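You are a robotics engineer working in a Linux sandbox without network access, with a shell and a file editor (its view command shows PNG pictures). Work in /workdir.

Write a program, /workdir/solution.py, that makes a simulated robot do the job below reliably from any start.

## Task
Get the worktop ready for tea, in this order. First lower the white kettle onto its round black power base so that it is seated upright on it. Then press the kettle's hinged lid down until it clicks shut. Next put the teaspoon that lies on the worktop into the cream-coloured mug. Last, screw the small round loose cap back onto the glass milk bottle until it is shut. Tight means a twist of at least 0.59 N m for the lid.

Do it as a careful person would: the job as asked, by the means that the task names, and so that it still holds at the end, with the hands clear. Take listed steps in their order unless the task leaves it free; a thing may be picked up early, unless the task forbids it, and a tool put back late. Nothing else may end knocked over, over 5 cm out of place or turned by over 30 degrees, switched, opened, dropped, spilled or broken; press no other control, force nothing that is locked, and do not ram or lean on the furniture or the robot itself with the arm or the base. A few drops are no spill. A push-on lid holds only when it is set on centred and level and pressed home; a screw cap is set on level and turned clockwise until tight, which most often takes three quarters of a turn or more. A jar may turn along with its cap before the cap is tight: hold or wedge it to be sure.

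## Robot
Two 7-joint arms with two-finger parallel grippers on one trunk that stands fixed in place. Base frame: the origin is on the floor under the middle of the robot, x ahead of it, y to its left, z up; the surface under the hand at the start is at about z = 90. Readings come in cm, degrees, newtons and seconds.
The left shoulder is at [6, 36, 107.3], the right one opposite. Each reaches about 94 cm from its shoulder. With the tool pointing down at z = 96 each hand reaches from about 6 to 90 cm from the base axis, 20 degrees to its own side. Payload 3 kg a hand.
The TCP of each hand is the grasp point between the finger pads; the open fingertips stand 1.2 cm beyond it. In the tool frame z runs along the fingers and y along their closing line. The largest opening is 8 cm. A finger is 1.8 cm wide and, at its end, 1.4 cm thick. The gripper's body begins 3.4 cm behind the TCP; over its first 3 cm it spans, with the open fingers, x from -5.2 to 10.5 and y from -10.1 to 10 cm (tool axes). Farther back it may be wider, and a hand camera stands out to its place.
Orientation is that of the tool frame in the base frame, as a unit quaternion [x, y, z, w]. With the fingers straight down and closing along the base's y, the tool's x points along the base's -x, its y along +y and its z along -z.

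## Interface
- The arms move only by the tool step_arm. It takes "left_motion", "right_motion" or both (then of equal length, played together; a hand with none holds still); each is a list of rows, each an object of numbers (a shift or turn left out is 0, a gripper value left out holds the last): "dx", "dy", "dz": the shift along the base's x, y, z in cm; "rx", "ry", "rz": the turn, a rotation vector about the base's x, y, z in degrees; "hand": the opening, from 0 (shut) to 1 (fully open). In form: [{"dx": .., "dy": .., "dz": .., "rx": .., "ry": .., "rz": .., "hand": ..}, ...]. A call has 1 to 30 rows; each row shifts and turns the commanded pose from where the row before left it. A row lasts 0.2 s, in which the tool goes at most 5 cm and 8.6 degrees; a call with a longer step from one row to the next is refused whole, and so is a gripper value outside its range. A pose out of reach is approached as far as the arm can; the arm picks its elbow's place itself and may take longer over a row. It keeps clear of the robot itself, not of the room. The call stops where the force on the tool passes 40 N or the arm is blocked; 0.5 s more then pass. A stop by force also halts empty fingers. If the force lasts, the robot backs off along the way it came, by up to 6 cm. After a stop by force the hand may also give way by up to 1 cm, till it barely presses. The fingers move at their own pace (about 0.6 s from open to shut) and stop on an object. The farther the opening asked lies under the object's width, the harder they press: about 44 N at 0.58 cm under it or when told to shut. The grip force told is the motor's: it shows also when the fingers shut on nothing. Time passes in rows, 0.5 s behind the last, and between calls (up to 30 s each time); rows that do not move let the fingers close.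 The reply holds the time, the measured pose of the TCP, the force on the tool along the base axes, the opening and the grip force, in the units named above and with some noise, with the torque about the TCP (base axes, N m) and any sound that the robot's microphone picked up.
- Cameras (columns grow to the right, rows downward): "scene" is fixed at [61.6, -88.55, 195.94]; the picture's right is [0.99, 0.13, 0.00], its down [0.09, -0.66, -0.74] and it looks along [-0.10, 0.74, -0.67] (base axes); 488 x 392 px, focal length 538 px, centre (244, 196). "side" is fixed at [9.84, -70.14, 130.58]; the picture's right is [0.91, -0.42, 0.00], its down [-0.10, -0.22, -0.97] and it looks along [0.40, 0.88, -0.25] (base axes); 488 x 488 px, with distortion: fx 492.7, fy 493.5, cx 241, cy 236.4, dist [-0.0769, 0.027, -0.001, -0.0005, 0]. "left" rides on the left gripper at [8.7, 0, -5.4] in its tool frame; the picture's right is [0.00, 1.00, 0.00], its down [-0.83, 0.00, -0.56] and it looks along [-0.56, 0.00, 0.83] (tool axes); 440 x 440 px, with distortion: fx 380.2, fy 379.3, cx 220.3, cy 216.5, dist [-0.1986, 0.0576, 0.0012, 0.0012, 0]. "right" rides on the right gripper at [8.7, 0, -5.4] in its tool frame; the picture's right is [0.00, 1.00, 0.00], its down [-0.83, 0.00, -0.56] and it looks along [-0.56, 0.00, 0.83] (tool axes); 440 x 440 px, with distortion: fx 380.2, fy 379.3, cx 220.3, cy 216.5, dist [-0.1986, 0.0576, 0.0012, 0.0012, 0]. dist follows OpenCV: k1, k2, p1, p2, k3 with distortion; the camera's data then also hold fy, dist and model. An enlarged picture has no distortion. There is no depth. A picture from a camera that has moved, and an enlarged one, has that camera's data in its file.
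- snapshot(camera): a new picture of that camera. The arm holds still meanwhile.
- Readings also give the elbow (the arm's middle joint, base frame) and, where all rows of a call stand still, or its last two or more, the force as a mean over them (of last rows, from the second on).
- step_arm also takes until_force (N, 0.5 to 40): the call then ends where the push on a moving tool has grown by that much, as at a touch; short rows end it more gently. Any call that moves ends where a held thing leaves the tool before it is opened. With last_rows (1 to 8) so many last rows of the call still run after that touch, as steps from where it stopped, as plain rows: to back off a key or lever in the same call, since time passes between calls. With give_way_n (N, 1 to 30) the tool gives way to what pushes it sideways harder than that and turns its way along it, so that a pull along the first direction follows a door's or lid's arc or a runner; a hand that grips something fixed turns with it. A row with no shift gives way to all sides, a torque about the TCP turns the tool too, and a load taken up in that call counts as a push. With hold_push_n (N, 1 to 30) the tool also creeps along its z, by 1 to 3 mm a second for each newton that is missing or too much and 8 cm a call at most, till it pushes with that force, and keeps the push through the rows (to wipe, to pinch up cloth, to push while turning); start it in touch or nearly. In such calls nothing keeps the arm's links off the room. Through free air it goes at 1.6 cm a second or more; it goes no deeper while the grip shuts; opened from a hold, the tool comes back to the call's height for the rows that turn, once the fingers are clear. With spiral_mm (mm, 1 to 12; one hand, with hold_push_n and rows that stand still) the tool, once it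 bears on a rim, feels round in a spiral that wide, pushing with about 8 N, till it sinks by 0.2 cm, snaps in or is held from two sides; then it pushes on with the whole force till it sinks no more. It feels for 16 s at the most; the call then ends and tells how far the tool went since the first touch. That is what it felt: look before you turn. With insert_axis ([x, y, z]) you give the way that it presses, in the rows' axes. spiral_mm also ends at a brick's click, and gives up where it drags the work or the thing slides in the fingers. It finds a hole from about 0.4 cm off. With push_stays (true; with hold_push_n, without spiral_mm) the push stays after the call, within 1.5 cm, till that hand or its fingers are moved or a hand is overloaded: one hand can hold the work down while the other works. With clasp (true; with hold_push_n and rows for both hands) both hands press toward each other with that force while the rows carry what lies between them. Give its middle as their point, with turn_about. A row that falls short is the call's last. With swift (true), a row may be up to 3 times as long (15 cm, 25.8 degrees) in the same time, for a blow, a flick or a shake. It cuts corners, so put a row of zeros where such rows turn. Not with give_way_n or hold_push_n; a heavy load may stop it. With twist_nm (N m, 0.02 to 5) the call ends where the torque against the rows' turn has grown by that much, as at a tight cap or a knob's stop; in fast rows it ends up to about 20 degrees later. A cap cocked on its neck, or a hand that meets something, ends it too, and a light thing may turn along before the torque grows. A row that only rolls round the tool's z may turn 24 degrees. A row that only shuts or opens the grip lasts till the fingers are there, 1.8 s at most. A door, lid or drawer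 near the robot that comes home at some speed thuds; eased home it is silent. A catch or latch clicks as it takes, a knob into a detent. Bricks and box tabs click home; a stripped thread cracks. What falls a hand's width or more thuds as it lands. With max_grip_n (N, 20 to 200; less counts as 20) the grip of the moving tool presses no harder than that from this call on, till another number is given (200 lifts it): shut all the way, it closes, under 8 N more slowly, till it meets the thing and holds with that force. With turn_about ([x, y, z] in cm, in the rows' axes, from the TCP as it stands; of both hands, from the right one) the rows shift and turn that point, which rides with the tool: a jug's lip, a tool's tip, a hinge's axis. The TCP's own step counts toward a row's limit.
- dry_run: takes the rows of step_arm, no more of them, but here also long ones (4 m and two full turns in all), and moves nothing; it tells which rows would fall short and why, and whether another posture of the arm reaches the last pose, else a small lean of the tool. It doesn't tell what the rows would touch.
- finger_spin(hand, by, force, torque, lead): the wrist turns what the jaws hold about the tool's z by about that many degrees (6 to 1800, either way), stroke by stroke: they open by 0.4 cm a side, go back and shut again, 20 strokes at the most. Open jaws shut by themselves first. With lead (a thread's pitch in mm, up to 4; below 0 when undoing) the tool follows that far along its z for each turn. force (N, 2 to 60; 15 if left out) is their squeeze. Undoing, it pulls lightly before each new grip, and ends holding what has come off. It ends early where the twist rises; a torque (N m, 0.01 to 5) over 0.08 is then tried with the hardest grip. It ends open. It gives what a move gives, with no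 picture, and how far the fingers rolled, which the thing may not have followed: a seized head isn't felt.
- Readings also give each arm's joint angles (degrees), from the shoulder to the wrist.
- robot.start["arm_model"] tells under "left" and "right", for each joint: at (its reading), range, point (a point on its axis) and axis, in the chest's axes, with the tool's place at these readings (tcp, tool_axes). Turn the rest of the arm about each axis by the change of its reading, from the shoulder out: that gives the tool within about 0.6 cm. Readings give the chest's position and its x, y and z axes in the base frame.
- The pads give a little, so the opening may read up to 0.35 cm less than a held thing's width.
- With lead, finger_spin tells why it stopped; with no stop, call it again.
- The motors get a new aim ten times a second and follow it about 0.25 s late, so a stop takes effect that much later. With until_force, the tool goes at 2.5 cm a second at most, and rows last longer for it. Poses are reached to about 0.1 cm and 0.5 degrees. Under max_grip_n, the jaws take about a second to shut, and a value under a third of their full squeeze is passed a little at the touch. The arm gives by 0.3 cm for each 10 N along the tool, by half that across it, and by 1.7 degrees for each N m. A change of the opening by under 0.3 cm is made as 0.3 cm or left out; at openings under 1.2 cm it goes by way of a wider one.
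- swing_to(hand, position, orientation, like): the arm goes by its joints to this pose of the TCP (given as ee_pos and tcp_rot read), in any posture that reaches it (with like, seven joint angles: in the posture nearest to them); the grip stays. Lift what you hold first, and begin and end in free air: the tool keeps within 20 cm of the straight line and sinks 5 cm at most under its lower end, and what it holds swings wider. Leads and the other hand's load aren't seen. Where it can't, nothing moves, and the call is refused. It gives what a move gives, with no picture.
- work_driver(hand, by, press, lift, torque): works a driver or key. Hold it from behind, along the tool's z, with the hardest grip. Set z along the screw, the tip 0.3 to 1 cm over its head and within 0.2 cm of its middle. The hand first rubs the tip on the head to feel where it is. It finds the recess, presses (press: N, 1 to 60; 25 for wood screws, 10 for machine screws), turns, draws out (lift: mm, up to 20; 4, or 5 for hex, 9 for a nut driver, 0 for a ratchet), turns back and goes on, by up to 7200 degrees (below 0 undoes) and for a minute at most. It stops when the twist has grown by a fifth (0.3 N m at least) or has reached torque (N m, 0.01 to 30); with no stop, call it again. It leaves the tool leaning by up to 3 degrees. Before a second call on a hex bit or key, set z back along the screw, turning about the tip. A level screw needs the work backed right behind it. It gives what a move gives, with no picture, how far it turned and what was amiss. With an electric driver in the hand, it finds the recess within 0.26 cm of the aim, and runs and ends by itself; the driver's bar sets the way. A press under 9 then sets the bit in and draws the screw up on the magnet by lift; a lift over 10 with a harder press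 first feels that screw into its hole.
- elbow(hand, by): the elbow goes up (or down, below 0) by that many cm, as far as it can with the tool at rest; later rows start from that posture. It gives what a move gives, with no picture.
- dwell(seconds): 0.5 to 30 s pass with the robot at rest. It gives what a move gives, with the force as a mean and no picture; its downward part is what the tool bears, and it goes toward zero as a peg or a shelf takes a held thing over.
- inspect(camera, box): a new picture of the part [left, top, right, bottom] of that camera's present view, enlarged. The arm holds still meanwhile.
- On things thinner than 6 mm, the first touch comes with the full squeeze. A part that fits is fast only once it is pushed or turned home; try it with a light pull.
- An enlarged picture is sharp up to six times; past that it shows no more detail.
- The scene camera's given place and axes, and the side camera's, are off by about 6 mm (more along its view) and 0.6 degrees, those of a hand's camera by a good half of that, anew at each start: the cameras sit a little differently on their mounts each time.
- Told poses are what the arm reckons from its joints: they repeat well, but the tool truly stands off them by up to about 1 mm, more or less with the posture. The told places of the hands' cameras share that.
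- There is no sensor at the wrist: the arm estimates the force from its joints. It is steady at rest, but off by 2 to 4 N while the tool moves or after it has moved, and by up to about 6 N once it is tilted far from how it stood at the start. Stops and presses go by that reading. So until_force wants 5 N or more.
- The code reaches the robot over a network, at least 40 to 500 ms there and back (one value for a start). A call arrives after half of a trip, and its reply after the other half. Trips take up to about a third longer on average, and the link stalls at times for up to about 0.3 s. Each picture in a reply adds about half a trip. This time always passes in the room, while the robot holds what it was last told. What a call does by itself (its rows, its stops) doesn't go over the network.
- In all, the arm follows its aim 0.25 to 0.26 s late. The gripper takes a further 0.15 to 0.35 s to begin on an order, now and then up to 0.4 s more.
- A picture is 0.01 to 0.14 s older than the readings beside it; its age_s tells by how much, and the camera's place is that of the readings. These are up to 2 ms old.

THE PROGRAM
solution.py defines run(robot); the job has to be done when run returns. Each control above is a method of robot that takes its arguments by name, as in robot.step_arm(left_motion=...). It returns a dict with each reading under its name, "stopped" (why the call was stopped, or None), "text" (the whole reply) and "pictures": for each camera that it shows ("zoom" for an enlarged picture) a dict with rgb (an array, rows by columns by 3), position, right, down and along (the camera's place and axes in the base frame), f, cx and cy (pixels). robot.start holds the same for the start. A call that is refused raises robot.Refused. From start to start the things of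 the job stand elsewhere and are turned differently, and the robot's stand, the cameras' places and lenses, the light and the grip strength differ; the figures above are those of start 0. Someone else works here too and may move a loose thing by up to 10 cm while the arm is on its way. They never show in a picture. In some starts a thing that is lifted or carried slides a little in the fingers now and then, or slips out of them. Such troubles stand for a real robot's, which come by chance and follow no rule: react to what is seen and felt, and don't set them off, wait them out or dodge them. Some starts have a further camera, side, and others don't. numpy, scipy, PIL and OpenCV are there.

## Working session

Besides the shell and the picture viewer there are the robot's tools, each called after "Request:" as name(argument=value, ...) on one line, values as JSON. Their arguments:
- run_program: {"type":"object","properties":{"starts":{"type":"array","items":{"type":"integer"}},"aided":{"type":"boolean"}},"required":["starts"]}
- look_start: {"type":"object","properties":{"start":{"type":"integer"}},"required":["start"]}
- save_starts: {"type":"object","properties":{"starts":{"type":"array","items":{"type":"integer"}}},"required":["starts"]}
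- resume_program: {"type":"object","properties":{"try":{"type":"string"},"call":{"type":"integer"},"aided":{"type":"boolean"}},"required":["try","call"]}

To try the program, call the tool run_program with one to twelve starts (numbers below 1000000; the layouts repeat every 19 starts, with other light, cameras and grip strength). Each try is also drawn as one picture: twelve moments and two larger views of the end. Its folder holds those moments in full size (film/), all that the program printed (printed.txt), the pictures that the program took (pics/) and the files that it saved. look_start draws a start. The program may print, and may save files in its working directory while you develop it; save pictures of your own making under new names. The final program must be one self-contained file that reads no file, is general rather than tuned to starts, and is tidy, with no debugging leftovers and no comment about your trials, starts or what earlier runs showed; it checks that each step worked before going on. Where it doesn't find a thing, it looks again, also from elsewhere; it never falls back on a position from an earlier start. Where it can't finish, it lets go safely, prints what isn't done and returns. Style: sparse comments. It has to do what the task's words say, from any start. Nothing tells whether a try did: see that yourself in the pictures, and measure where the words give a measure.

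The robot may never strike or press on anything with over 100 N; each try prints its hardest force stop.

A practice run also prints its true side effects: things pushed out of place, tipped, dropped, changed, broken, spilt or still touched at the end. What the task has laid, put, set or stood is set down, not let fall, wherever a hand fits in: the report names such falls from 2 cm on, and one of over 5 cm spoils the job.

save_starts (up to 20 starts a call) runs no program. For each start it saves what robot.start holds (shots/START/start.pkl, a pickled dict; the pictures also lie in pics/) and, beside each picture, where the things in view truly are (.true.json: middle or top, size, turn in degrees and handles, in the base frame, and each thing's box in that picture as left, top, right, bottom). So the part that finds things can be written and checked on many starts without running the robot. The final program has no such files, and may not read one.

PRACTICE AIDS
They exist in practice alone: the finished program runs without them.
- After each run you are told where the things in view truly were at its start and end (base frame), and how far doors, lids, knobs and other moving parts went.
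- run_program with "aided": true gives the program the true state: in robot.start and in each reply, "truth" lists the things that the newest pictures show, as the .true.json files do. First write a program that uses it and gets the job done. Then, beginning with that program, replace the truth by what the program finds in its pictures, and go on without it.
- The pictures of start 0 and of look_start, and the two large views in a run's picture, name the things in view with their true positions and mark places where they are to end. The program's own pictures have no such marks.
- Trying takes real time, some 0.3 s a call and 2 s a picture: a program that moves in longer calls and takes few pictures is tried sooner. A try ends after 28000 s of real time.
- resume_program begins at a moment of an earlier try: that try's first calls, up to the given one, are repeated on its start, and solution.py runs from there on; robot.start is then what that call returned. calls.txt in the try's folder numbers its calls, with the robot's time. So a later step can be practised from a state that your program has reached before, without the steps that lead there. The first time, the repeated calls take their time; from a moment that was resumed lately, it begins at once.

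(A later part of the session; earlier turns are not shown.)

```bash
cd /workdir; cat src/d_picture.py src/e_things.py
```

```text
# ---------------------------------------------------------------- pictures

# Edges of a finger pad, as pairs of ends in the tool frame, with y counted from the pad's face.
PAD_EDGES = np.array([
    ((0.90, -0.045, 1.00), (0.90, 0.945, 1.02)), ((0.89, 1.003, 0.90), (0.89, 1.007, -0.51)),
    ((0.82, 0.909, -0.51), (-0.85, 0.901, -0.51)), ((-0.86, 0.888, -0.52), (-0.85, 0.092, -0.50)),
    ((-0.87, 0.060, -0.50), (-0.87, 0.048, 0.12)), ((-0.49, -0.111, 0.48), (0.01, -0.293, 0.54))])
FINGER_HULL = np.array([(x, y, z) for x in (-1.1, 1.1)
                        for y, z in ((-0.4, 1.2), (1.7, 1.2), (-0.4, -0.6), (1.3, -3), (3.2, -3))])


def sample(image, pixels):
    """Bilinear values of an image at pixels (..., 2)."""
    flat = pixels.reshape(-1, 2).astype(np.float32)
    padded = np.resize(flat, (len(flat) // 512 + 1, 512, 2))
    values = cv2.remap(image, padded, None, cv2.INTER_LINEAR, borderMode=cv2.BORDER_REPLICATE)
    return values.reshape((-1,) + image.shape[2:])[:len(flat)].reshape(pixels.shape[:-1] + image.shape[2:])


def blur(image, sigma):
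    return cv2.GaussianBlur(image, (0, 0), sigma)


def tensor(tones, sigma):
    """Squared gradients (xx, xy, yy) of an image without its soft shading, summed over the colours."""
    smooth = blur(tones[..., :3], sigma) - blur(tones[..., :3], 3 * sigma)
    gx, gy = (cv2.Scharr(smooth, cv2.CV_32F, *order, scale=sigma / 32) for order in ((1, 0), (0, 1)))
    return np.stack([(gx * gx).sum(-1), (gx * gy).sum(-1), (gy * gy).sum(-1)], -1)


def lattice(*steps, count=2):
    """Offsets on a regular grid; a step of zero leaves that axis out."""
    return np.array(list(itertools.product(*(np.arange(-count, count + 1) * s if s else [0.0] for s in steps))))


class Picture:
    """A picture with its camera's pose; its tones are log brightness, redness, blueness and roughness."""

    def __init__(self, data, pose):
        self.pose, self.eye = pose, place(pose)
        self.focal = np.array([data["f"], data.get("fy", data["f"])])
        self.centre = np.array([data["cx"], data["cy"]])
        self.lens = data.get("dist", [0.0] * 5)
        red, green, blue = np.log(np.moveaxis(data["rgb"], -1, 0).astype(np.float32) + 12)
        tones = np.stack([(red + 2 * green + blue) / 4, red - green, blue - (red + green) / 2], -1)
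        energy = tensor(tones, 1.0)[..., ::2].sum(-1)
        self.tones = np.dstack([tones, blur(energy / (energy + 0.016 ** 2), 1.0)])
        self.usable = np.pad(np.ones(np.array(red.shape) - 6, np.float32), 3)
        self.tensors = {}

    def pixels(self, points):
        local = (points - self.eye) @ self.pose[:3, :3]
        depth = np.maximum(local[..., 2], 0.01)
        x, y = local[..., 0] / depth, local[..., 1] / depth
        k1, k2, p1, p2, k3 = self.lens
        r2 = np.minimum(x * x + y * y, 1.5)
        gain = 1 + r2 * (k1 + r2 * (k2 + r2 * k3))
        bent = np.stack([x * gain + 2 * p1 * x * y + p2 * (r2 + 2 * x * x),
                         y * gain + 2 * p2 * x * y + p1 * (r2 + 2 * y * y)], -1)
        return np.clip(bent * self.focal + self.centre, -999, 1999)

    def scale(self, point):
        """Pixels to a centimetre at a point."""
        return self.focal[0] / norm(point - self.eye)

    def blank(self, corners):
        cv2.fillConvexPoly(self.usable, cv2.convexHull(self.pixels(corners).astype(np.int32)), 0)

    def colours(self, points):
        """Tones at points, and which of the points are in view."""
        pixels = self.pixels(points)
        return sample(self.tones, pixels), sample(self.usable, pixels)

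    def edges(self, points, tangents, width):
        """Squared gradient across and along curves at their points, and which points are in view."""
        sigma = min((0.9, 1.4, 2.2, 3.5, 5.5), key=lambda s: abs(s - width))
        if sigma not in self.tensors:
            self.tensors[sigma] = tensor(self.tones, sigma)
        pixels = self.pixels(points)
        u, v = np.moveaxis(unit(self.pixels(points + 0.05 * tangents) - pixels), -1, 0)
        xx, xy, yy = np.moveaxis(sample(self.tensors[sigma], pixels), -1, 0)
        along = np.maximum(xx * u * u + 2 * xy * u * v + yy * v * v, 0)
        return np.maximum(xx + yy - along, 0), along, sample(self.usable, pixels)

    def strength(self, poses, points, tangents, width):
        """How strong the edges are under curves set at each of the poses; made to be climbed."""
        across, _, seen = self.edges(apply(poses, points), tangents @ np.swapaxes(poses[..., :3, :3], -1, -2), width)
        return (np.log1p(across / 0.012 ** 2) * seen).sum(-1), seen.sum(-1)


def camera_pose(data):
    axes = np.array([data["right"], data["down"], data["along"]]).T
    return frame(data["position"], Rotation.from_matrix(axes).as_matrix())


def true_mount(data, mount, opening):
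    """Where a hand's camera really sits on the tool, from the finger pads in its picture."""
    ends = PAD_EDGES + [0, opening / 2, 0]
    ends = np.concatenate([ends, ends * [1, -1, 1]])
    lines = [polyline(pair, 0.12)[1:-1] for pair in ends]
    points = np.vstack(lines)
    tangents = np.vstack([np.tile(unit(b - a), (len(line), 1)) for (a, b), line in zip(ends, lines)])
    for step, count in ((0.13, 6), (0.06, 2), (0.03, 2), (0.012, 2)):
        offsets = lattice(step, step, 1.7 * step, 5 * step * (count == 2), count=count)
        trials = mount @ upright(offsets[:, :3], offsets[:, 3])
        total, seen = Picture(data, mount).strength(mount @ inv(trials), points, tangents, 25 * step + 0.6)
        mount = trials[np.argmax(total / (seen + 10))]
    return mount


class Chart:
    """Level sections through the room as the pictures show them, on a grid around a pose."""

    def __init__(self, pictures, pose, extents, density):
        self.pictures, self.pose, self.density = pictures, pose, density
        self.x, self.y = np.meshgrid(*(np.arange(-extent, extent, 1 / density) for extent in extents))
        self.sections = {}

    def section(self, height):
        """Edge directions (cosine and sine of twice the normal's angle) summed over the pictures, and their count."""
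        if height not in self.sections:
            points, total = apply(self.pose, xyz(self.x, self.y, height)), 0
            for picture in self.pictures:
                tones, seen = picture.colours(points)
                xx, xy, yy = np.moveaxis(tensor(tones, 1.0), -1, 0)
                energy = xx + yy + 0.015 ** 2
                total = total + np.array([xx - yy, 2 * xy, energy]) / energy * cv2.erode(seen, np.ones((5, 5)))
            self.sections[height] = total
        return self.sections[height]


# ---------------------------------------------------------------- what the things look like

ALL, NEAR, FAR = (0, 1), (1, 0), (-1, 0)


def arc(radius, z, facing=ALL, start=0, stop=360):
    """Rows (point, tangent, normal) of a level ring; it shows where the normal faces the eye."""
    radial = heading(np.arange(start, stop, np.clip(25 / radius, 5, 10)))
    return np.c_[radius * radial + z * UP, np.cross(UP, radial), facing[0] * radial + facing[1] * UP]


def stroke(corners, step=0.5):
    points = polyline(corners, step)
    return np.c_[points, unit(np.gradient(points, axis=0)), np.zeros_like(points)]


def disc(radius, z, centre=(0, 0)):
    return np.vstack([[*centre, z] + r * radius * heading(np.arange(0, 360, step)) for r, step in ((0.5, 60), (1, 30))])


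class Outline:
    """Fixed curves, and the contours of round walls (radius, z) and of tubes (x, y, z, radius)."""

    def __init__(self, curves, walls=(), tubes=()):
        self.curves = np.vstack(curves)
        self.walls = [stroke([(r, 0, z) for r, z in wall], 0.6) for wall in walls]
        self.tubes = [polyline(tube, 0.6) for tube in tubes]

    def trace(self, eye):
        """Points and tangents of the edges that an eye at this place sees."""
        points, tangents, normals = np.split(self.curves, 3, 1)
        shown = ((eye - points) * normals).sum(-1) >= 0
        parts = [(points[shown], tangents[shown])]
        for wall, side in itertools.product(self.walls, (-1, 1)):
            radius, z, slope = wall[:, 0], wall[:, 2], wall[:, 3] / wall[:, 5]
            cosine = (radius + slope * (eye[2] - z)) / norm(eye[:2])
            radial = heading(bearing(eye) + side * np.degrees(np.arccos(cosine.clip(-1, 1))))
            shown = np.abs(cosine) < 0.95
            parts.append((level(radius[:, None] * radial, z)[shown], unit(slope[:, None] * radial + UP)[shown]))
        for tube, side in itertools.product(self.tubes, (-1, 1)):
            along, sight = unit(np.gradient(tube[:, :3], axis=0)), unit(tube[:, :3] - eye)
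            across = np.cross(along, sight)
            shown = norm(across) > 0.45
            parts.append(((tube[:, :3] + side * tube[:, 3:] * unit(across))[shown], along[shown]))
        return [np.vstack(column) for column in zip(*parts)]


# A mark says how the tones at some points differ from the worktop's: their weighted sum should lie
# nearer to the second of its levels than to the first.
Mark = namedtuple("Mark", "points weights levels")
DARK, BLUE, RED, YELLOW, ROUGH = (-1, 0, 0, 0), (0, -0.5, 1, 0), (0, 1, 0, 0), (0, -1.2, -1.5, 0), (0, 0, 0, 1)
BUSY, PLAIN = (ROUGH, (0.1, 0.5)), (ROUGH, (0.6, 0.2))

# A kind of thing, in a frame at the middle of its foot. Its keys are level curves to search for.
Kind = namedtuple("Kind", "solid outline keys marks turns")


def lid_frame(angle):
    """The kettle lid's frame, at the middle of its underside, when it stands open by the angle."""
    return frame(HINGE, turn(LEFT, angle)) @ frame(-level(HINGE))


def kettle_kind(lid_angle):
    handle = [(7.0, 17.85), (9.5, 18.1), (11.55, 17.3), (12.35, 15.7), (12.55, 7.6), (11.2, 4.8), (8.4, 3.9)]
    handle = [(x, 0, z, 1.15) for x, z in handle]
    lid, is_open = lid_frame(lid_angle), lid_angle > 45
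    plate = apply(lid, np.vstack([disc(5.0, 0.3), disc(2.0, 0.5), [KNOB - 0.8 * UP]]))
    switch = [(*(r * heading(-60))[:2], 2.3, 1.5) for r in (9.3, 11.3)]
    solid = Solid(cylinders=[(0, 0, 7.9, 0, 6), (0, 0, 7.4, 6, 12), (0, 0, 6.8, 12, 19.7)],
                  balls=[*polyline(handle, 1.6), *np.c_[plate, np.full(len(plate), 1.3)], *switch, (-6.8, 0, 18.6, 1.3)])
    brim = arc(5.85, 0.1, (0, 0), 20, 340)
    curves = [np.c_[apply(lid, brim[:, :3]), brim[:, 3:6] @ lid[:3, :3].T, brim[:, 6:]],
              arc(7.87, 1.9, (1, 0.09)), arc(6.0, 19.17, NEAR)]
    curves += [arc(5.85, 19.5, ALL, 25, 140), arc(5.85, 19.5, ALL, 220, 335)] * is_open
    marks = [Mark(points, DARK, (0.25, 0.8)) for points in (polyline(handle, 1.0)[1:-1, :3], apply(lid, disc(4.5, 0.3)))]
    outline = Outline(curves, [[(7.75, 2), (7.15, 8), (6.05, 18.5)]], [handle])
    return Kind(solid, outline, [arc(5.85, 19.5 if is_open else 20.0)], marks, True)


def mug_kind(with_spoon):
    handle = [(x, 0, z, 0.65) for x, z in ((4.3, 7.8), (5.7, 7.9), (6.8, 6.9), (7.0, 4.6), (4.3, 2.1))]
    spoon_room = [(*point, 0.45) for r, z in ((4.5, 11), (5.2, 13.5)) for point in arc(r, z)[::4, :3]]
    solid = Solid(cylinders=[(0, 0, 4.0, 0, 9.6)],
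                  balls=[*polyline(handle, 1.2) + [0, 0, 0, 0.3], *spoon_room * with_spoon])
    outline = Outline([arc(3.9, 9.4), arc(3.55, 9.4), arc(3.8, 0.2, NEAR)], [[(3.9, 0.8), (3.9, 9)]], [handle])
    marks = [Mark(disc(3.0, 8.5), YELLOW, (0.04, 0.12)), Mark(polyline(handle, 0.5)[2:-3, :3], YELLOW, (0, 0.06))]
    return Kind(solid, outline, [arc(3.7, 9.5)], marks, True)


def bottle_kind(capped):
    solid = Solid(cylinders=[(0, 0, 3.6, 0, 10), (0, 0, 3.0, 10, 14), (0, 0, 2.3, 14, 19.2)])
    top = [arc(2.1, 19.15), arc(1.6, 19.05), arc(2.15, 18.0, NEAR)] if capped else [arc(1.8, 18.7), arc(1.9, 17.25)]
    wall = [(3.6, 0.8), (3.62, 8.3), (3.25, 10.5), (2.62, 13), (1.9, 16.5)]
    marks = [Mark(disc(1.8, 11), (0.2, -0.5, 1, 0), (-0.02, 0.04)), Mark(arc(1.9, 18.3)[:, :3], *BUSY)]
    return Kind(solid, Outline([*top, arc(2.6, 13), arc(3.5, 0.15, NEAR)], [wall]), [arc(1.9, 18.2)], marks, False)


def cap_kind():
    marks = [Mark(disc(1.9, 1.1), BLUE, (0, 0.08)), Mark(disc(1.9, 1.1), *BUSY), Mark(arc(3.8, 0)[:, :3], *PLAIN)]
    outline = Outline([arc(2.1, 1.1), arc(1.6, 1.05), arc(2.17, 0.02, NEAR)])
    return Kind(Solid(cylinders=[(0, 0, 2.2, 0, 1.2)]), outline, [arc(2.15, 0.8)], marks, False)


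def spoon_kind():
    half = np.array([(-6.95, 0.15, 0.15), (-6.3, 0.42, 0.25), (-3, 0.3, 0.65), (0, 0.2, 1.05), (1.9, 0.15, 1.2)])
    handle = np.vstack([stroke(half * [1, side, 1], 0.45) for side in (-1, 1)])
    normals, radii = heading(np.arange(5, 360, 10)), np.array([2.15, 1.45, 0])
    bowl = np.c_[[4.8, 0, 0.9] + radii * unit(radii * normals), np.cross(UP, normals), 0 * normals]
    solid = Solid(balls=[(x, 0, 0.7, 0.7) for x in range(-6, 3)] + [(4.5, 0, 0.7, 1.5), (6, 0, 0.7, 1.1)])
    flanks = [[(-8.5, 0, 0), (-7, 1.8 * s, 0), (1, 1.8 * s, 0), (4.5, 3 * s, 0), (8.5, 0, 0)] for s in (-1, 1)]
    marks = [Mark(disc(1.1, 0.7, (4.8, 0)), *BUSY), Mark(handle[:, :3] * [1, 0, 1], *BUSY),
             Mark(np.vstack([polyline(flank, 1.0) for flank in flanks]), *PLAIN)]
    return Kind(solid, Outline([handle, bowl]), [handle, bowl], marks, True)


def slab_kind(x, y, radius, height, blueness):
    """A thing with a rounded oblong top, whose corners have their centres at x and y."""
    corners = np.array([(x, y, height), (-x, y, height), (-x, -y, height), (x, -y, height)])
    rim = np.vstack([corner + radius * heading(np.linspace(0, 90, 6) + 90 * k) for k, corner in enumerate(corners)])
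    rim = stroke(np.vstack([rim, rim[:1]]), 1.0)
    solid = Solid([[(-x - a, x + a), (-y - b, y + b), (0, height + 0.3)] for a, b in ((radius, 0), (0, radius))],
                  [(*corner[:2], radius, 0, height + 0.3) for corner in corners])
    return Kind(solid, Outline([rim]), [rim], [Mark(rim[::3, :3] * [0.92, 0.92, 1], BLUE, blueness)], False)


HINGE, KNOB = np.array([6.2, 0, 19.9]), np.array([-1.3, 0, 2.7])
SPOON_GRIP, SPOON_TIP = np.array([-3.6, 0, 0.58]), np.array([7.0, 0, 1.0])
SPOON_BOWL = np.vstack([stroke([(x, side * y, z) for x, y, z in (
    (1.6, 0.17, 1.2), (2.3, 0.3, 1.12), (2.75, 0.62, 1.0), (3.4, 1.15, 0.9), (4.4, 1.45, 0.85), (5.5, 1.35, 0.9),
    (6.5, 0.85, 1.0), (6.95, 0.15, 1.0))], 0.15) for side in (-1, 1)])
SPOON_KEEL = stroke([(x, 0, z) for x, z in (
    (1.6, 1.12), (2.1, 1.0), (2.45, 0.65), (2.9, 0.33), (3.6, 0.08), (4.6, 0), (5.7, 0.15), (6.95, 0.95))], 0.06)
KINDS = {
    "basin": slab_kind(8.5, 10.2, 8.0, 14.2, (0.25, 0.75)),
    "scale": slab_kind(8.9, 6.3, 2.2, 1.7, (0.03, 0.09)),
    "timer": Kind(Solid(cylinders=[(0, 0, 3.3, 0, 6.2)]), Outline([arc(3.1, 5.3)]), [arc(3.1, 5.3)],
                  [Mark(disc(2.2, 5.9), RED, (0.25, 0.75))], False),
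    "kettle": kettle_kind(82),
    "base": Kind(Solid(cylinders=[(0, 0, 9.1, 0, 2.4)]), Outline([arc(8.95, 2.25), arc(7.9, 1.65), arc(9.0, 0.1, NEAR)]),
                 [arc(9.0, 1.8)], [Mark(disc(7.0, 1.7), DARK, (0.3, 0.9))], False),
    "mug": mug_kind(False),
    "bottle": bottle_kind(False),
    "cap": cap_kind(),
    "spoon": spoon_kind(),
}

# The room's frame lies on the worktop in the corner, with x toward the back wall and y toward the left one.
DEPTH = 72.6
FURNITURE = Solid([
    [(0, 50), (-300, 50), (-90, 200)], [(-300, 50), (0, 50), (-90, 200)],           # walls
    [(-33, 0), (-170, -55), (52, 200)], [(-29, 0), (-170, -55), (50, 200)],         # cupboard and its light
    [(-38, 0), (-170, -86), (56, 200)], [(-21, 0), (-62, 0), (58, 200)],            # its handles, shelf
    [(-10, 0), (-62, 0), (41, 200)], [(-3.5, 0), (-38.5, -34.5), (12, 21)],         # brackets, plug
    [(-22, 0), (-80, -46), (0, 17)], [(-52, 0), (-170, -110), (0, 16)]])            # crockery, draining rack
WORKTOP = Solid([[(-DEPTH - 1, 0), (-300, 0), (-90, 0.5)], [(-300, 0), (-300, 0), (-90, -8)]])
BRINK = Solid([[(-300, -DEPTH), (-300, 0), (-90, 200)]])
OVER_BASIN = Solid([[(-16, 16), (-18, 18), (0, 200)]])
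ROOM_EDGES = Outline([stroke(ends, 2.0) for ends in (
    [(-DEPTH, -105, 0), (-DEPTH, 0, 0), (-1, 0, 0)], [(-0.5, -50, 0), (-0.5, 0, 0)], [(0, -50, 0.9), (0, 0, 0.9)],
    [(0, 0, 1), (0, 0, 35)])])
```

```bash
cd /workdir; cat src/f_find.py src/g_kitchen.py; cat tools/devtail.py; cat tools/build.sh; cat tools/lg.sh
```

```text
# ---------------------------------------------------------------- finding things

STAY = 0.04


def agreements(picture, poses, points, tangents, width):
    """How well the picture's edges run along curves set at the poses, point by point, and which points are in view."""
    across, along, seen = picture.edges(apply(poses, points), tangents @ np.swapaxes(poses[..., :3, :3], -1, -2), width)
    return ((across - 3 * along) / (across + 3 * along + 0.012 ** 2)).clip(-0.3), seen


def alignment(picture, poses, points, tangents, width):
    agreement, seen = agreements(picture, poses, points, tangents, width)
    return (agreement * seen).sum(-1), seen.sum(-1)


def in_sight(points, eye, placed, depth=0.5):
    """Which points are not hidden from the eye by the solids."""
    steps = np.minimum(np.r_[1:10:1.0, 10:45:1.8][:, None, None], norm(eye - points)[:, None])
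    return distance_to(placed, points + steps * unit(eye - points)).min(0) > -depth


def traced(picture, outline, pose, placed):
    points, tangents = outline.trace(apply(inv(pose), picture.eye))
    shown = in_sight(apply(pose, points), picture.eye, placed) if placed else slice(None)
    return points[shown], tangents[shown]


def settle(pictures, outline, pose, placed, reach, arm=0.0):
    """Slides an outline over its level until it fits; with a lever arm it may turn as well."""
    first = pose
    for step in reach / 2.0 ** np.arange(1, 6):
        offsets = lattice(step, step, arm and np.degrees(step / arm))
        trials, score = pose @ upright(level(offsets), offsets[:, 2]), np.full(len(offsets), 1e-3)
        for picture in pictures:
            total, seen = picture.strength(trials, *traced(picture, outline, pose, placed),
                                           step * picture.scale(place(pose)))
            score += total / (seen + 5) * seen.mean()
        strayed = np.hypot(norm(place(trials) - place(first)), arm * np.radians(norm(turn_between(first, trials))))
        pose = trials[np.argmax(np.log(score) - STAY * (strayed / reach) ** 2)]
    return pose


def find_room(pictures):
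    """The room's frame, from the worktop's front edge, the dark strip at its back and the left wall's foot."""
    angles, backs = np.meshgrid(np.arange(-70, 70.1, 1.0), np.arange(80, 150, 0.7))
    poses = upright(TOP * UP, angles.ravel()) @ frame(xyz(backs.ravel(), 0, 0))
    y = np.arange(-50, 50, 3.0)
    score = 0
    for picture in pictures:
        score += 0.6 * alignment(picture, poses, xyz(-DEPTH - 0.3, y, 0), np.tile(LEFT, (len(y), 1)), 2.2)[0]
        (top, a), (strip, _), (wall, b) = (picture.colours(apply(poses, xyz(x, y, z)))
                                           for x, z in ((-2.5, 0), (-0.3, 0.4), (0, 2.8)))
        score += 3 * (np.clip((np.minimum(top, wall) - strip)[..., 0] / 0.5 - 0.6, 0, 1) * a * b).sum(-1)
    poses = poses[np.argmax(score)] @ frame(xyz(0, np.arange(45, 110, 0.4), 0))
    corner = stroke([(-DEPTH, 0, 0), (0, 0, 0), (0, 0, 40)], 2.0)
    score = sum(alignment(picture, poses, corner[:, :3], corner[:, 3:6], 1.4)[0] for picture in pictures)
    return poses[np.argmax(score)]


def worktop_tone(picture, room):
    tones, seen = picture.colours(apply(room, lattice(3, 5, 0, count=11) + [-37, -56, 0]))
    tones = tones[seen > 0.9] if (seen > 0.9).sum() > 5 else picture.tones[::9, ::9].reshape(-1, 4)
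    return np.median(tones[tones[:, 0] >= np.percentile(tones[:, 0], 30)], 0) * [1, 1, 1, 0]


def marked(pictures, marks, poses, room):
    """How well the pictures show all the marks at each of the poses, up to 1."""
    grounds, result = [worktop_tone(picture, room) for picture in pictures], 1.0
    for points, weights, (bad, good) in marks:
        total, count = 0, 0
        for picture, ground in zip(pictures, grounds):
            tones, seen = picture.colours(apply(poses, points))
            shown = np.clip(((tones - ground) @ weights - bad) / (good - bad), 0, 1)
            total, count = total + (shown * seen).sum(-1), count + seen.sum(-1)
        result = result * np.minimum(1, 0.15 + (total + 0.5) / (count + 1))
    return result


def response(chart, key, yaw):
    """How well the chart's edges follow a key curve that is turned by yaw, for each of its places."""
    half = int(norm(key[:, :2]).max() * chart.density) + 3
    cells = np.round(key[:, :3] @ turn(UP, yaw).T * chart.density).astype(int) + half
    kernel = np.zeros((2 * half + 1, 2 * half + 1, 3), np.float32)
    np.add.at(kernel, (cells[:, 1], cells[:, 0]), level(-heading(2 * (bearing(key[:, 3:6]) + yaw)), 1) / len(cells))
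    cosine, sine, views = (cv2.filter2D(image, -1, blur(kernel[..., k], 0.8), borderType=cv2.BORDER_CONSTANT)
                           for k, image in enumerate(chart.section(float(key[:, 2].mean().round(1)))))
    return (cosine + sine) / (views + 0.6)


def candidates(chart, kind):
    """Poses at which all the kind's keys fit the chart better than nearby, and how well."""
    best, best_yaw = np.full(chart.x.shape, -1.0), np.zeros(chart.x.shape)
    for yaw in np.arange(0, 360, 4 if len(kind.keys) > 1 else 360):
        score = np.min([response(chart, key, yaw) for key in kind.keys], 0)
        best_yaw[score > best] = yaw
        best = np.maximum(best, score)
    cells = np.nonzero((best == ndimage.maximum_filter(best, 7)) & (best > 0.03))
    return chart.pose @ upright(xyz(chart.x[cells], chart.y[cells], 0), best_yaw[cells]), best[cells]


def likeness(pictures, kind, pose, others):
    """How well the edges in the pictures follow the kind's outline at the pose, up to 1."""
    total, count = 0, 0
    for picture in pictures:
        edges = traced(picture, kind.outline, pose, others + [(pose, kind.solid)])
        agreement, seen = alignment(picture, pose, *edges, 0.08 * picture.scale(apply(pose, kind.keys[0][0, :3])))
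        total, count = total + agreement, count + seen
    return total / (count + 12)


def best_turn(pictures, kind, pose, room):
    poses = pose @ upright((0, 0, 0), np.arange(0, 360, 8.0))
    pictures = [picture for picture in pictures if picture.colours(apply(pose, kind.keys[0][:, :3]))[1].any()]
    score = 60.0 * len(pictures) * marked(pictures, kind.marks, poses, room) + np.zeros(len(poses))
    for picture, (k, trial) in itertools.product(pictures, enumerate(poses)):
        edges = traced(picture, kind.outline, trial, [(trial, kind.solid)])
        total, seen = alignment(picture, trial, *edges, 0.3 * picture.scale(place(pose)))
        score[k] += total - 0.25 * seen
    return poses[np.argmax(score)]


def fit(pictures, kind, pose, others):
    return settle(pictures, kind.outline, pose, others + [(pose, kind.solid)], 0.8, 7.0 * kind.turns)


def find(chart, kind, room, others):
    """The likeliest pose of a kind of thing on the worktop, and how sure it is, up to 1."""
    pictures, (poses, scores) = chart.pictures, candidates(chart, kind)
    spots = place(inv(room) @ poses)
    free = (spots[:, 0] > -DEPTH) & (distance_to([(room, FURNITURE), *others], place(poses) + 0.8 * UP) > 0)
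    poses, scores, found = poses[free], scores[free], [(None, 0.0)]
    if not len(poses):
        return found[0]
    free_turn = kind.turns and len(kind.keys) == 1
    trials = poses[:, None] @ upright((0, 0, 0), np.arange(0, 360, 15 if free_turn else 360))
    scores = scores * marked(pictures, kind.marks, trials, room).max(1)
    for k in np.argsort(-scores)[:4]:
        if scores[k] > 0.5 * scores.max():
            pose = fit(pictures, kind, best_turn(pictures, kind, poses[k], room) if free_turn else poses[k], others)
            found.append((pose, likeness(pictures, kind, pose, others) * marked(pictures, kind.marks, pose, room)))
    return max(found, key=lambda pair: pair[1])


class Imprint:
    """The edges that a gripped thing shows to the hand's camera, by which it is followed if it slips."""
    PLAY = np.array([0.5, 0.15, 0.08, 1.5, 4, 3])

    def __init__(self, picture, kind, pose):
        points, self.tangents = traced(picture, kind.outline, pose, [(pose, kind.solid)])
        offsets = np.linspace(-0.45, 0.45, 61)[:, None]
        trials = points + offsets[..., None] * unit(np.cross(self.tangents, points - apply(inv(pose), picture.eye)))
        across, along, seen = picture.edges(apply(pose, trials), self.tangents @ pose[:3, :3].T, 1.4)
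        merit = (across - 3 * along) * seen * np.exp(-10 * offsets ** 2)
        clear = merit.max(0) > 0.012 ** 2
        self.points, self.tangents = trials[merit.argmax(0), np.arange(len(points))][clear], self.tangents[clear]
        self.first = {width: self.contrast(picture, pose, width) for width in (5.5, 3.5, 2.2, 1.4)}

    def contrast(self, picture, poses, width):
        tangents = self.tangents @ np.swapaxes(poses[..., :3, :3], -1, -2)
        across, _, seen = picture.edges(apply(poses, self.points), tangents, width)
        return np.log1p(across / 0.012 ** 2) * seen

    def follow(self, picture, pose, pivot):
        """The pose to which the thing has shifted and swivelled about the pivot, and how sure that is, up to 1."""
        moves = RNG.normal(0, self.PLAY, (500, 6)) * draw(0, 1.5, (500, 1))
        for width, first in [item for item in self.first.items() for _ in range(3)]:
            poses = pose @ frame(pivot + moves[:, :3], spin(moves[:, 3:])) @ frame(-pivot)
            shares = np.minimum(self.contrast(picture, poses, width), first).sum(-1) / (first.sum() + 1)
            best = np.argsort(0.004 * norm(moves / self.PLAY) ** 2 - shares)[:25]
            moves = RNG.multivariate_normal(moves[best].mean(0), 2.5 * np.cov(moves[best].T), len(moves))
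        return poses[best[0]], shares[best[0]]


def spoon_in_hand(picture, tool, held, rolled):
    """The tool's pose in the frame of a spoon that may have swivelled and slid in the pads, and how sure that is."""
    pitches, slides = (grid.ravel() for grid in np.meshgrid(np.arange(-10, 90, 2.0), np.arange(-0.4, 2.1, 0.2)))
    helds, scores = frame(xyz(-slides, 0, 0)) @ held @ frame(axes=turn(LEFT, pitches)), []
    curves = np.vstack([SPOON_BOWL] + [SPOON_KEEL] * rolled)
    for roll in (-90, 90) if rolled else (0,):
        lying = frame(SPOON_GRIP, turn(AHEAD, roll) @ turn(LEFT, 7 * rolled)) @ frame(-SPOON_GRIP)
        total, seen = alignment(picture, tool @ inv(helds) @ lying, curves[:, :3], curves[:, 3:6], 1.4)
        scores.append(total / (seen + 12))
    scores = np.max(scores, 0)
    return helds[np.argmax(scores - 0.01 * np.minimum(np.abs(pitches / 5) + np.abs(slides / 0.5), 4))], scores.max()


def spoon_in_mug(picture, mug):
    """How much the mug's light rim is darkened at some spot, as by a spoon that leans across it."""
    rings = lattice(0.15, 0.15, 0, count=3)[:, None] + 3.72 * heading(np.arange(0, 360, 2.0)) + 9.5 * UP
    rim = max(picture.colours(apply(mug, rings))[0][..., 0], key=np.mean)
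    return (ndimage.grey_closing(rim, 15, mode="wrap") - rim).max()


# ---------------------------------------------------------------- going about in the kitchen

POST = (-13, 0, 7, 0, 165)
UNSEEN = Solid([[(-DEPTH - 6, 0), (-300, 0), (0, 33)]])
SURVEY = [(-56, -18, 0), (-18, -20, 0), (-58, -50, 0), (-36, -58, 0), (-58, -80, 0)]
SURE = 0.25


def varied(plans, count):
    """The best plans whose postures differ from each other."""
    chosen = []
    for plan in plans:
        if len(chosen) < count and all(norm(plan.posture - other.posture) > 30 for other in chosen):
            chosen.append(plan)
    return chosen


class Kitchen:
    """What is known of the room and its things, and how the arms move and look about in it."""

    def __init__(self, rig):
        self.rig, self.kinds = rig, dict(KINDS)
        self.at, self.sights, self.waited, self.stowed = {}, {}, {}, set()
        pictures = [rig.snapshot(hand) for hand in HANDS]
        self.room = settle(pictures, ROOM_EDGES, find_room(pictures), [], 2.4, 60)

    def note(self, name, pose, pictures=()):
        """Notes where a thing is, and the close pictures that show it there."""
        self.at[name], self.sights[name] = pose, list(pictures)

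    def placed(self, *without):
        return [(pose, self.kinds[name].solid) for name, pose in self.at.items() if name not in without]

    def fixed(self, *without):
        return [(self.room, FURNITURE)] + self.placed(*without)

    def on_worktop(self, poses, margin):
        return place(inv(self.room) @ poses)[..., 0] > margin - DEPTH

    def task(self, name):
        return Task(self.kinds[name].solid, self.at[name])

    def space(self, hand, *without, opening=None, posture=None, beside=None, extra=()):
        """Room for a hand, some things left out; by default for the arms and fingers as they stand."""
        rig, other = self.rig, partner(hand)
        beside = rig.joints(other) if beside is None else beside
        centres, radii = rig.arms[other].balls(beside[None], np.vstack([HAND_BALLS, finger_balls(8)]))
        robot = Solid(cylinders=[POST], balls=np.c_[centres[0], radii + 0.5])
        return Space(rig.arms[hand], rig.joints(hand) if posture is None else posture,
                     [*self.fixed(*without), (np.eye(4), robot), *extra], (self.room, WORKTOP),
                     rig.opening(hand) if opening is None else opening)

    def hands_for(self, point):
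        return sorted(HANDS, key=lambda hand: norm(self.rig.arms[hand].shoulder - point))

    def reach(self, hand, plans, space=None):
        """Takes the arm to the posture of the first plan to which there is a way; gives that plan."""
        space = space or self.space(hand)
        for plan in varied(plans, 5):
            route = space.route(plan.posture)
            if route:
                self.rig.travel(hand, route)
                self.waited[hand] = place(self.rig.pose(hand))[2]
                return plan
        raise Trouble(f"there is no free way for the {hand} arm")

    def park(self, *hands):
        for hand in hands:
            postures = REST + np.outer([40, 25, 10, 0], np.eye(7)[0]) * (1 if hand == "left" else -1)
            best = postures[np.argmax(np.minimum(self.space(hand).clearance(postures), 5))]
            if np.abs(self.rig.joints(hand) - best).max() > 8:
                self.reach(hand, [Plan(0, best, 0)])

    def view(self, point, distance, extra=(), n=1000):
        """A picture of a point by the nearer hand, from a free place that is as high over it as may be."""
        hand = self.hands_for(point)[0]
        space = self.space(hand, extra=extra)
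        pitch, stretch = draw(40, 85, n), draw(0.9, 1.5, n)
        axes = turn(UP, draw(0, 360, n)) @ turn(LEFT, 90 + pitch) @ turn(UP, draw(0, 360, n))
        eyes = backed(frame(point, axes), distance * stretch)
        sight = point + np.linspace(0.3, 1, 14)[:, None, None] * (place(eyes) - point)
        merit = (0.4 * np.minimum(distance_to(space.obstacles[:len(self.at) + 2], sight).min(0), 8)
                 + 0.06 * np.minimum(pitch, 72) - 4 * np.maximum(stretch, 1.1))
        tools = eyes @ inv(self.rig.mounts[hand])
        self.reach(hand, space.sift(tools[:, None], merit=merit, tries=n, need=2.5, thrift=0.02), space)
        return self.rig.snapshot(hand)

    def survey(self):
        """Looks over the whole worktop from high up, and again from elsewhere for what is missing."""
        pictures, missing = [], [name for name in KINDS if name not in self.stowed]
        if self.at:
            self.park(*HANDS)
        for spread in (0, 6, 10):
            for point in apply(self.room, SURVEY + level(RNG.normal(0, spread, (len(SURVEY), 3)))):
                with suppress(Trouble):
                    pictures.append(self.view(point, 52, [(self.room, UNSEEN)]))
            if not pictures:
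                raise Trouble("the worktop cannot be seen")
            self.room = settle(pictures, ROOM_EDGES, self.room, [], 1.6, 60)
            chart = Chart(pictures, self.room @ frame((-37, -58, 0)), (42, 62), 4)
            for name in list(missing):
                pose, score = find(chart, self.kinds[name], self.room, self.placed(*missing))
                if score > SURE:
                    self.note(name, pose)
                    missing.remove(name)
            if not missing:
                break
        self.park(*HANDS)

    def look_at(self, name, distance):
        if name not in self.at:
            raise Trouble(f"the {name} is not to be found")
        spot, height = place(self.at[name]), self.kinds[name].keys[0][:, 2].mean()
        self.park(self.hands_for(spot + 0.5 * height * UP)[1])
        return self.view(spot + 0.5 * height * UP, distance + 0.8 * height)

    def locate(self, name):
        """Finds a thing anew from close by."""
        pictures = []
        for distance in (24, 32, 40):
            pictures.append(self.look_at(name, distance))
            chart = Chart(pictures, frame(place(self.at[name])), (20, 20), 5)
            pose, score = find(chart, self.kinds[name], self.room, self.placed(name))
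            if score > SURE:
                return self.note(name, pose, pictures)
        raise Trouble(f"the {name} is no longer where it was")

    def confirm(self, name, picture):
        """Checks in a new picture that a thing still stands in its place, and measures it once more."""
        kind, others, pictures = self.kinds[name], self.placed(name), self.sights[name] + [picture]
        pose = fit(pictures, kind, self.at[name], others)
        if likeness([picture], kind, pose, others) < SURE:
            raise Trouble(f"the {name} is no longer where it was")
        self.note(name, pose, pictures)
        return pose


# ================================================================ development only
import json as _json, time as _time, traceback as _tb
np.set_printoptions(precision=2, suppress=True, linewidth=220)
_NAMES = {'kettle': 'kettle', 'base': 'kettle base', 'mug': 'mug', 'spoon': 'teaspoon', 'bottle': 'glass milk bottle', 'cap': 'lid', 'timer': 'kitchen timer'}
_T, _META, _STATE = {}, [], {'n': 0, 'tag': '', 't': 0, 'k': None, 'calls': 0}


def _wanted(t):
    if t['name'] == 'lid':
        return t['size'][0] < 6
    if t['name'] == 'mug':
        return bool(_STATE['k']) and norm(apply(inv(_STATE['k'].room), np.array(t['centre']))[:2] - [-16.4, -68.6]) > 5
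    return True


def _true(name):
    t = _T.get(_NAMES.get(name))
    if t is None:
        return None
    c = np.array(t.get('centre', t.get('top')), float)
    y = t.get('yaw', 0)
    c[2] = t['foot_top_z'][0] if 'foot_top_z' in t else c[2] - 1.7
    return upright(c - {'kettle': 3.1, 'mug': 1.9}.get(name, 0) * heading(y), y)


def _err(k, name, pose):
    t = _true(name)
    if t is None or pose is None:
        return 'at %s' % (None if pose is None else np.r_[place(pose), yaw_of(pose)])
    return 'err %s yaw %.1f tilt %s%s' % (place(pose) - place(t), wrap(yaw_of(pose) - yaw_of(t)) * k.kinds[name].turns, _T[_NAMES[name]].get('tilt'), ' XXX' if norm(level(place(pose) - place(t))) > 1.5 else '')


_out, _print = open('log.txt', 'w'), print


def print(*a, **k):
    _print(*a, file=_out, flush=True)
    if not str(a[0]).startswith('['):
        _print(*[str(x)[:100] for x in a])


def _log(*a):
    print('[%5.1f #%d p%d]' % (_STATE['t'], _STATE['calls'], _STATE['n']), *a, flush=True)


def _patch(cls, name):
    def deco(f):
        old = getattr(cls, name)
        setattr(cls, name, lambda self, *a, **k: f(old, self, *a, **k))
    return deco


@_patch(Rig, 'call')
def _(old, self, name, **k):
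    _STATE['calls'] += 1
    r = old(self, name, **k)
    _STATE['t'] = r.get('t', _STATE['t'])
    for t in filter(_wanted, r.get('truth') or []):
        p = _T.get(t['name'])
        if p and 'now' in t and abs(t['now'] - p['now']) > 1:
            _log('   truth:', t['name'], p['now'], '->', t['now'])
        if p and t['name'] in _NAMES.values() and norm(np.subtract(t.get('centre', t.get('top')), p.get('centre', p.get('top')))) > 1 and name == 'snapshot':
            _log('   truth: moved', t['name'], p.get('centre', p.get('top')), '->', t.get('centre', t.get('top')), t.get('yaw'), t.get('tilt'))
        _T[t['name']] = t
    if (r.get('stopped') and not (k.get('until_force') and 'as much as was asked' in r['stopped'] and len(_STATE.get('down', '')))) or r.get('heard'):
        _log('   ', name, 'stopped:', (r.get('stopped') or '')[:110], 'heard:', r.get('heard'))
    return r


@_patch(Rig, 'snapshot')
def _(old, self, hand):
    p = old(self, hand)
    tool = self.pose(hand)
    k = _STATE['k']
    _STATE['n'] += 1
    _META.append(dict(hand=hand, tool=tool.tolist(), mount=self.mounts[hand].tolist(), opening=self.opening(hand), tag=_STATE['tag'], t=_STATE['t'],
                      truth=self.read.get('truth'), at={n: v.tolist() for n, v in k.at.items()} if k else {}, room=k.room.tolist() if k else None))
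    return p


@_patch(Kitchen, '__init__')
def _(old, self, rig):
    old(self, rig)
    _STATE['k'] = self
    for t in filter(_wanted, rig.robot.start.get('truth') or []):
        _T[t['name']] = t
    _STATE['k'] = self
    _log('room', place(self.room), yaw_of(self.room))


@_patch(Kitchen, 'survey')
def _(old, self, *a):
    _STATE['tag'] = 'survey'
    r = old(self, *a)
    _log('surveyed; room', place(self.room), yaw_of(self.room), r)
    _STATE['tag'] = ''
    return r


@_patch(Kitchen, 'locate')
def _(old, self, name, *a, **k):
    _STATE['tag'] = 'locate ' + name
    try:
        return old(self, name, *a, **k)
    finally:
        _STATE['tag'] = ''


_find, _like = find, likeness


def likeness(*a, **k):
    _STATE['like'] = _like(*a, **k)
    return _STATE['like']


def find(chart, kind, *a, **k):
    pose, score = _find(chart, kind, *a, **k)
    K = _STATE['k']
    name = next((n for n in K.kinds if K.kinds[n] is kind), None)
    _log('find', name, '%.2f' % score, _err(K, name, pose))
    return pose, score


@_patch(Kitchen, 'confirm')
def _(old, self, name, picture):
    _META[-1]['tag'] = 'confirm ' + name
    before = _err(self, name, self.at.get(name))
    try:
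        pose = old(self, name, picture)
        _log('confirm', name, '%.2f' % _STATE['like'], _err(self, name, pose))
    except Trouble:
        _log('confirm', name, '%.2f' % _STATE['like'], 'FAILED; expected', before)
        raise
    return pose


_sih, _sim, _marked = spoon_in_hand, spoon_in_mug, marked


def spoon_in_hand(picture, tool, held, rolled):
    _META[-1]['tag'] = 'inhand'
    h, score = _sih(picture, tool, held, rolled)
    t = _T.get('teaspoon')
    _log('spoon_in_hand %.2f' % score, 'rolled', rolled, 'pitch %.0f' % norm(turn_between(held, h)), 'shift', place(h) - place(held),
         'centre', apply(tool @ inv(h), [0, 0, 0.7]), t and (t['centre'], t.get('tilt')))
    return h, score


def spoon_in_mug(picture, mug):
    _META[-1]['tag'] = 'inmug'
    score = _sim(picture, mug)
    _log('spoon_in_mug %.2f' % score)
    return score


def marked(pictures, marks, poses, room):
    r = _marked(pictures, marks, poses, room)
    if _STATE.get('step') == 'shut_lid':
        _log('lid marked %.2f' % r)
    return r


@_patch(Tea, 'cap_is_held')
def _(old, self, picture, cap):
    _META[-1]['tag'] = 'capheld'
    t = _T.get('lid')
    _log('cap_is_held', np.array([likeness([picture], KINDS["cap"], lifted(cap, -s), []) for s in np.arange(0, 0.9, 0.1)]), _err(self, 'cap', cap))
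    return old(self, picture, cap)


@_patch(Tea, 'screw')
def _(old, self, hand, sweep):
    _STATE['tw'], _STATE['side'] = [], []
    try:
        r = old(self, hand, sweep)
        _log('screwed %.2f' % r, 'sweep', sweep, place(self.rig.pose(hand)))
        _STATE['after'] = 1
        return r
    finally:
        _log('twists', *['%.0f' % (100 * t) for t in _STATE['tw']])
        _log('sides', *['%.0f' % t for t in _STATE['side']])


@_patch(Rig, 'twist')
def _(old, self, hand):
    _STATE['tw'].append(old(self, hand))
    _STATE['side'].append(np.hypot(*self.read[hand + '_force'][:2]))
    return old(self, hand)


@_patch(Rig, 'weight')
def _(old, self, hand):
    t = _T.get(_NAMES[_STATE['carry']])
    _STATE['legs'].append('%.0f:%.1f/%.2f%s' % (10 * (place(self.pose(hand))[2] - _STATE['z']), old(self, hand), self.opening(hand), '/%d' % t.get('tilt', 0) if self.read.get('truth') and t else ''))
    return old(self, hand)


@_patch(Kitchen, 'reach')
def _(old, self, hand, plans, *a):
    p = old(self, hand, plans, *a)
    if p.score:
        _log('reach', hand, 'n', len(plans), 'score %.1f' % p.score, p.posture.round(), 'off %.1f' % np.abs(self.rig.joints(hand) - p.posture).max())
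    return p


@_patch(Rig, 'grip')
def _(old, self, hand, opening, *a):
    w = old(self, hand, opening, *a)
    if _STATE.pop('after', 0):
        _log('let go', self.read[hand + '_wrist_torque'], self.read[hand + '_force'])
    if opening == 0:
        _STATE['z'] = place(self.pose(hand))[2]
        _log('grip', hand, self.opening(hand), self.read[hand + '_finger_force'], place(self.pose(hand)))
    return w


@_patch(Porter, 'set_down')
def _(old, self, hand, *a, **k):
    _STATE['down'] = 'x'
    r = old(self, hand, *a, **k)
    _STATE['down'] = ''
    _log('set_down', hand, '%.2f' % r, self.rig.read[hand + '_force'], self.rig.read[hand + '_wrist_torque'], self.rig.opening(hand))
    return r


@_patch(Porter, 'carry')
def _(old, self, hand, name, plans, *a, **k):
    if plans:
        t = plans[0].track
        _log('carry', name, hand, 'from', place(t[0]), 'yaw', yaw_of(t[[0, -1]]).round(), 'to', place(t[-1]), 'lift %.1f %.1f' % (place(t[1])[2] - TOP, place(t)[:, 2].max() - TOP), 'open', plans[0].grasp.opening)
    _STATE['carry'], _STATE['legs'] = name, []
    try:
        return old(self, hand, name, plans, *a, **k)
    finally:
        _log('legs', *_STATE['legs'])


for _n in ('seat_kettle', 'shut_lid', 'put_spoon', 'cap_bottle', 'return_bottle', 'stand_clear'):
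    def _wrap(n):
        old = getattr(Tea, n)

        def step(self, *a):
            _log('=====', n)
            _STATE['step'] = n
            try:
                return old(self, *a)
            except Trouble as e:
                _log('TROUBLE', e)
                raise
        step.__name__, step.__doc__ = n, old.__doc__
        setattr(Tea, n, step)
    _wrap(_n)


_run = run


def run(robot):
    try:
        _run(robot)
    finally:
        _log('end; cpu %.0f' % _time.process_time())
        _json.dump(_META, open('meta.json', 'w'))
#!/bin/bash
# build.sh final | dev | truth
cd /workdir; cat src/*.py > solution.py
if [ "$1" != final ]; then cat tools/devtail.py >> solution.py; echo "OVERRIDE = $([ "$1" = truth ] && echo True || echo False)" >> solution.py; fi
[ -n "$2" ] && cat $2 >> solution.py
python3 -c "import ast;ast.parse(open('solution.py').read())" && wc -l solution.py
#!/bin/bash
# lg.sh run start [extra exclusion regex]
f=$(ls -d /workdir/runs/$(printf %03d $1)_start$2)/log.txt
grep -vE "reach |find (basin|scale|timer)|truth: moved mug|^[a-z_]+: ${3:+|$3}" $f | sed -E 's/; the commanded.*heard/ heard/; s/  +/ /g' | cut -c1-${W:-200}
```

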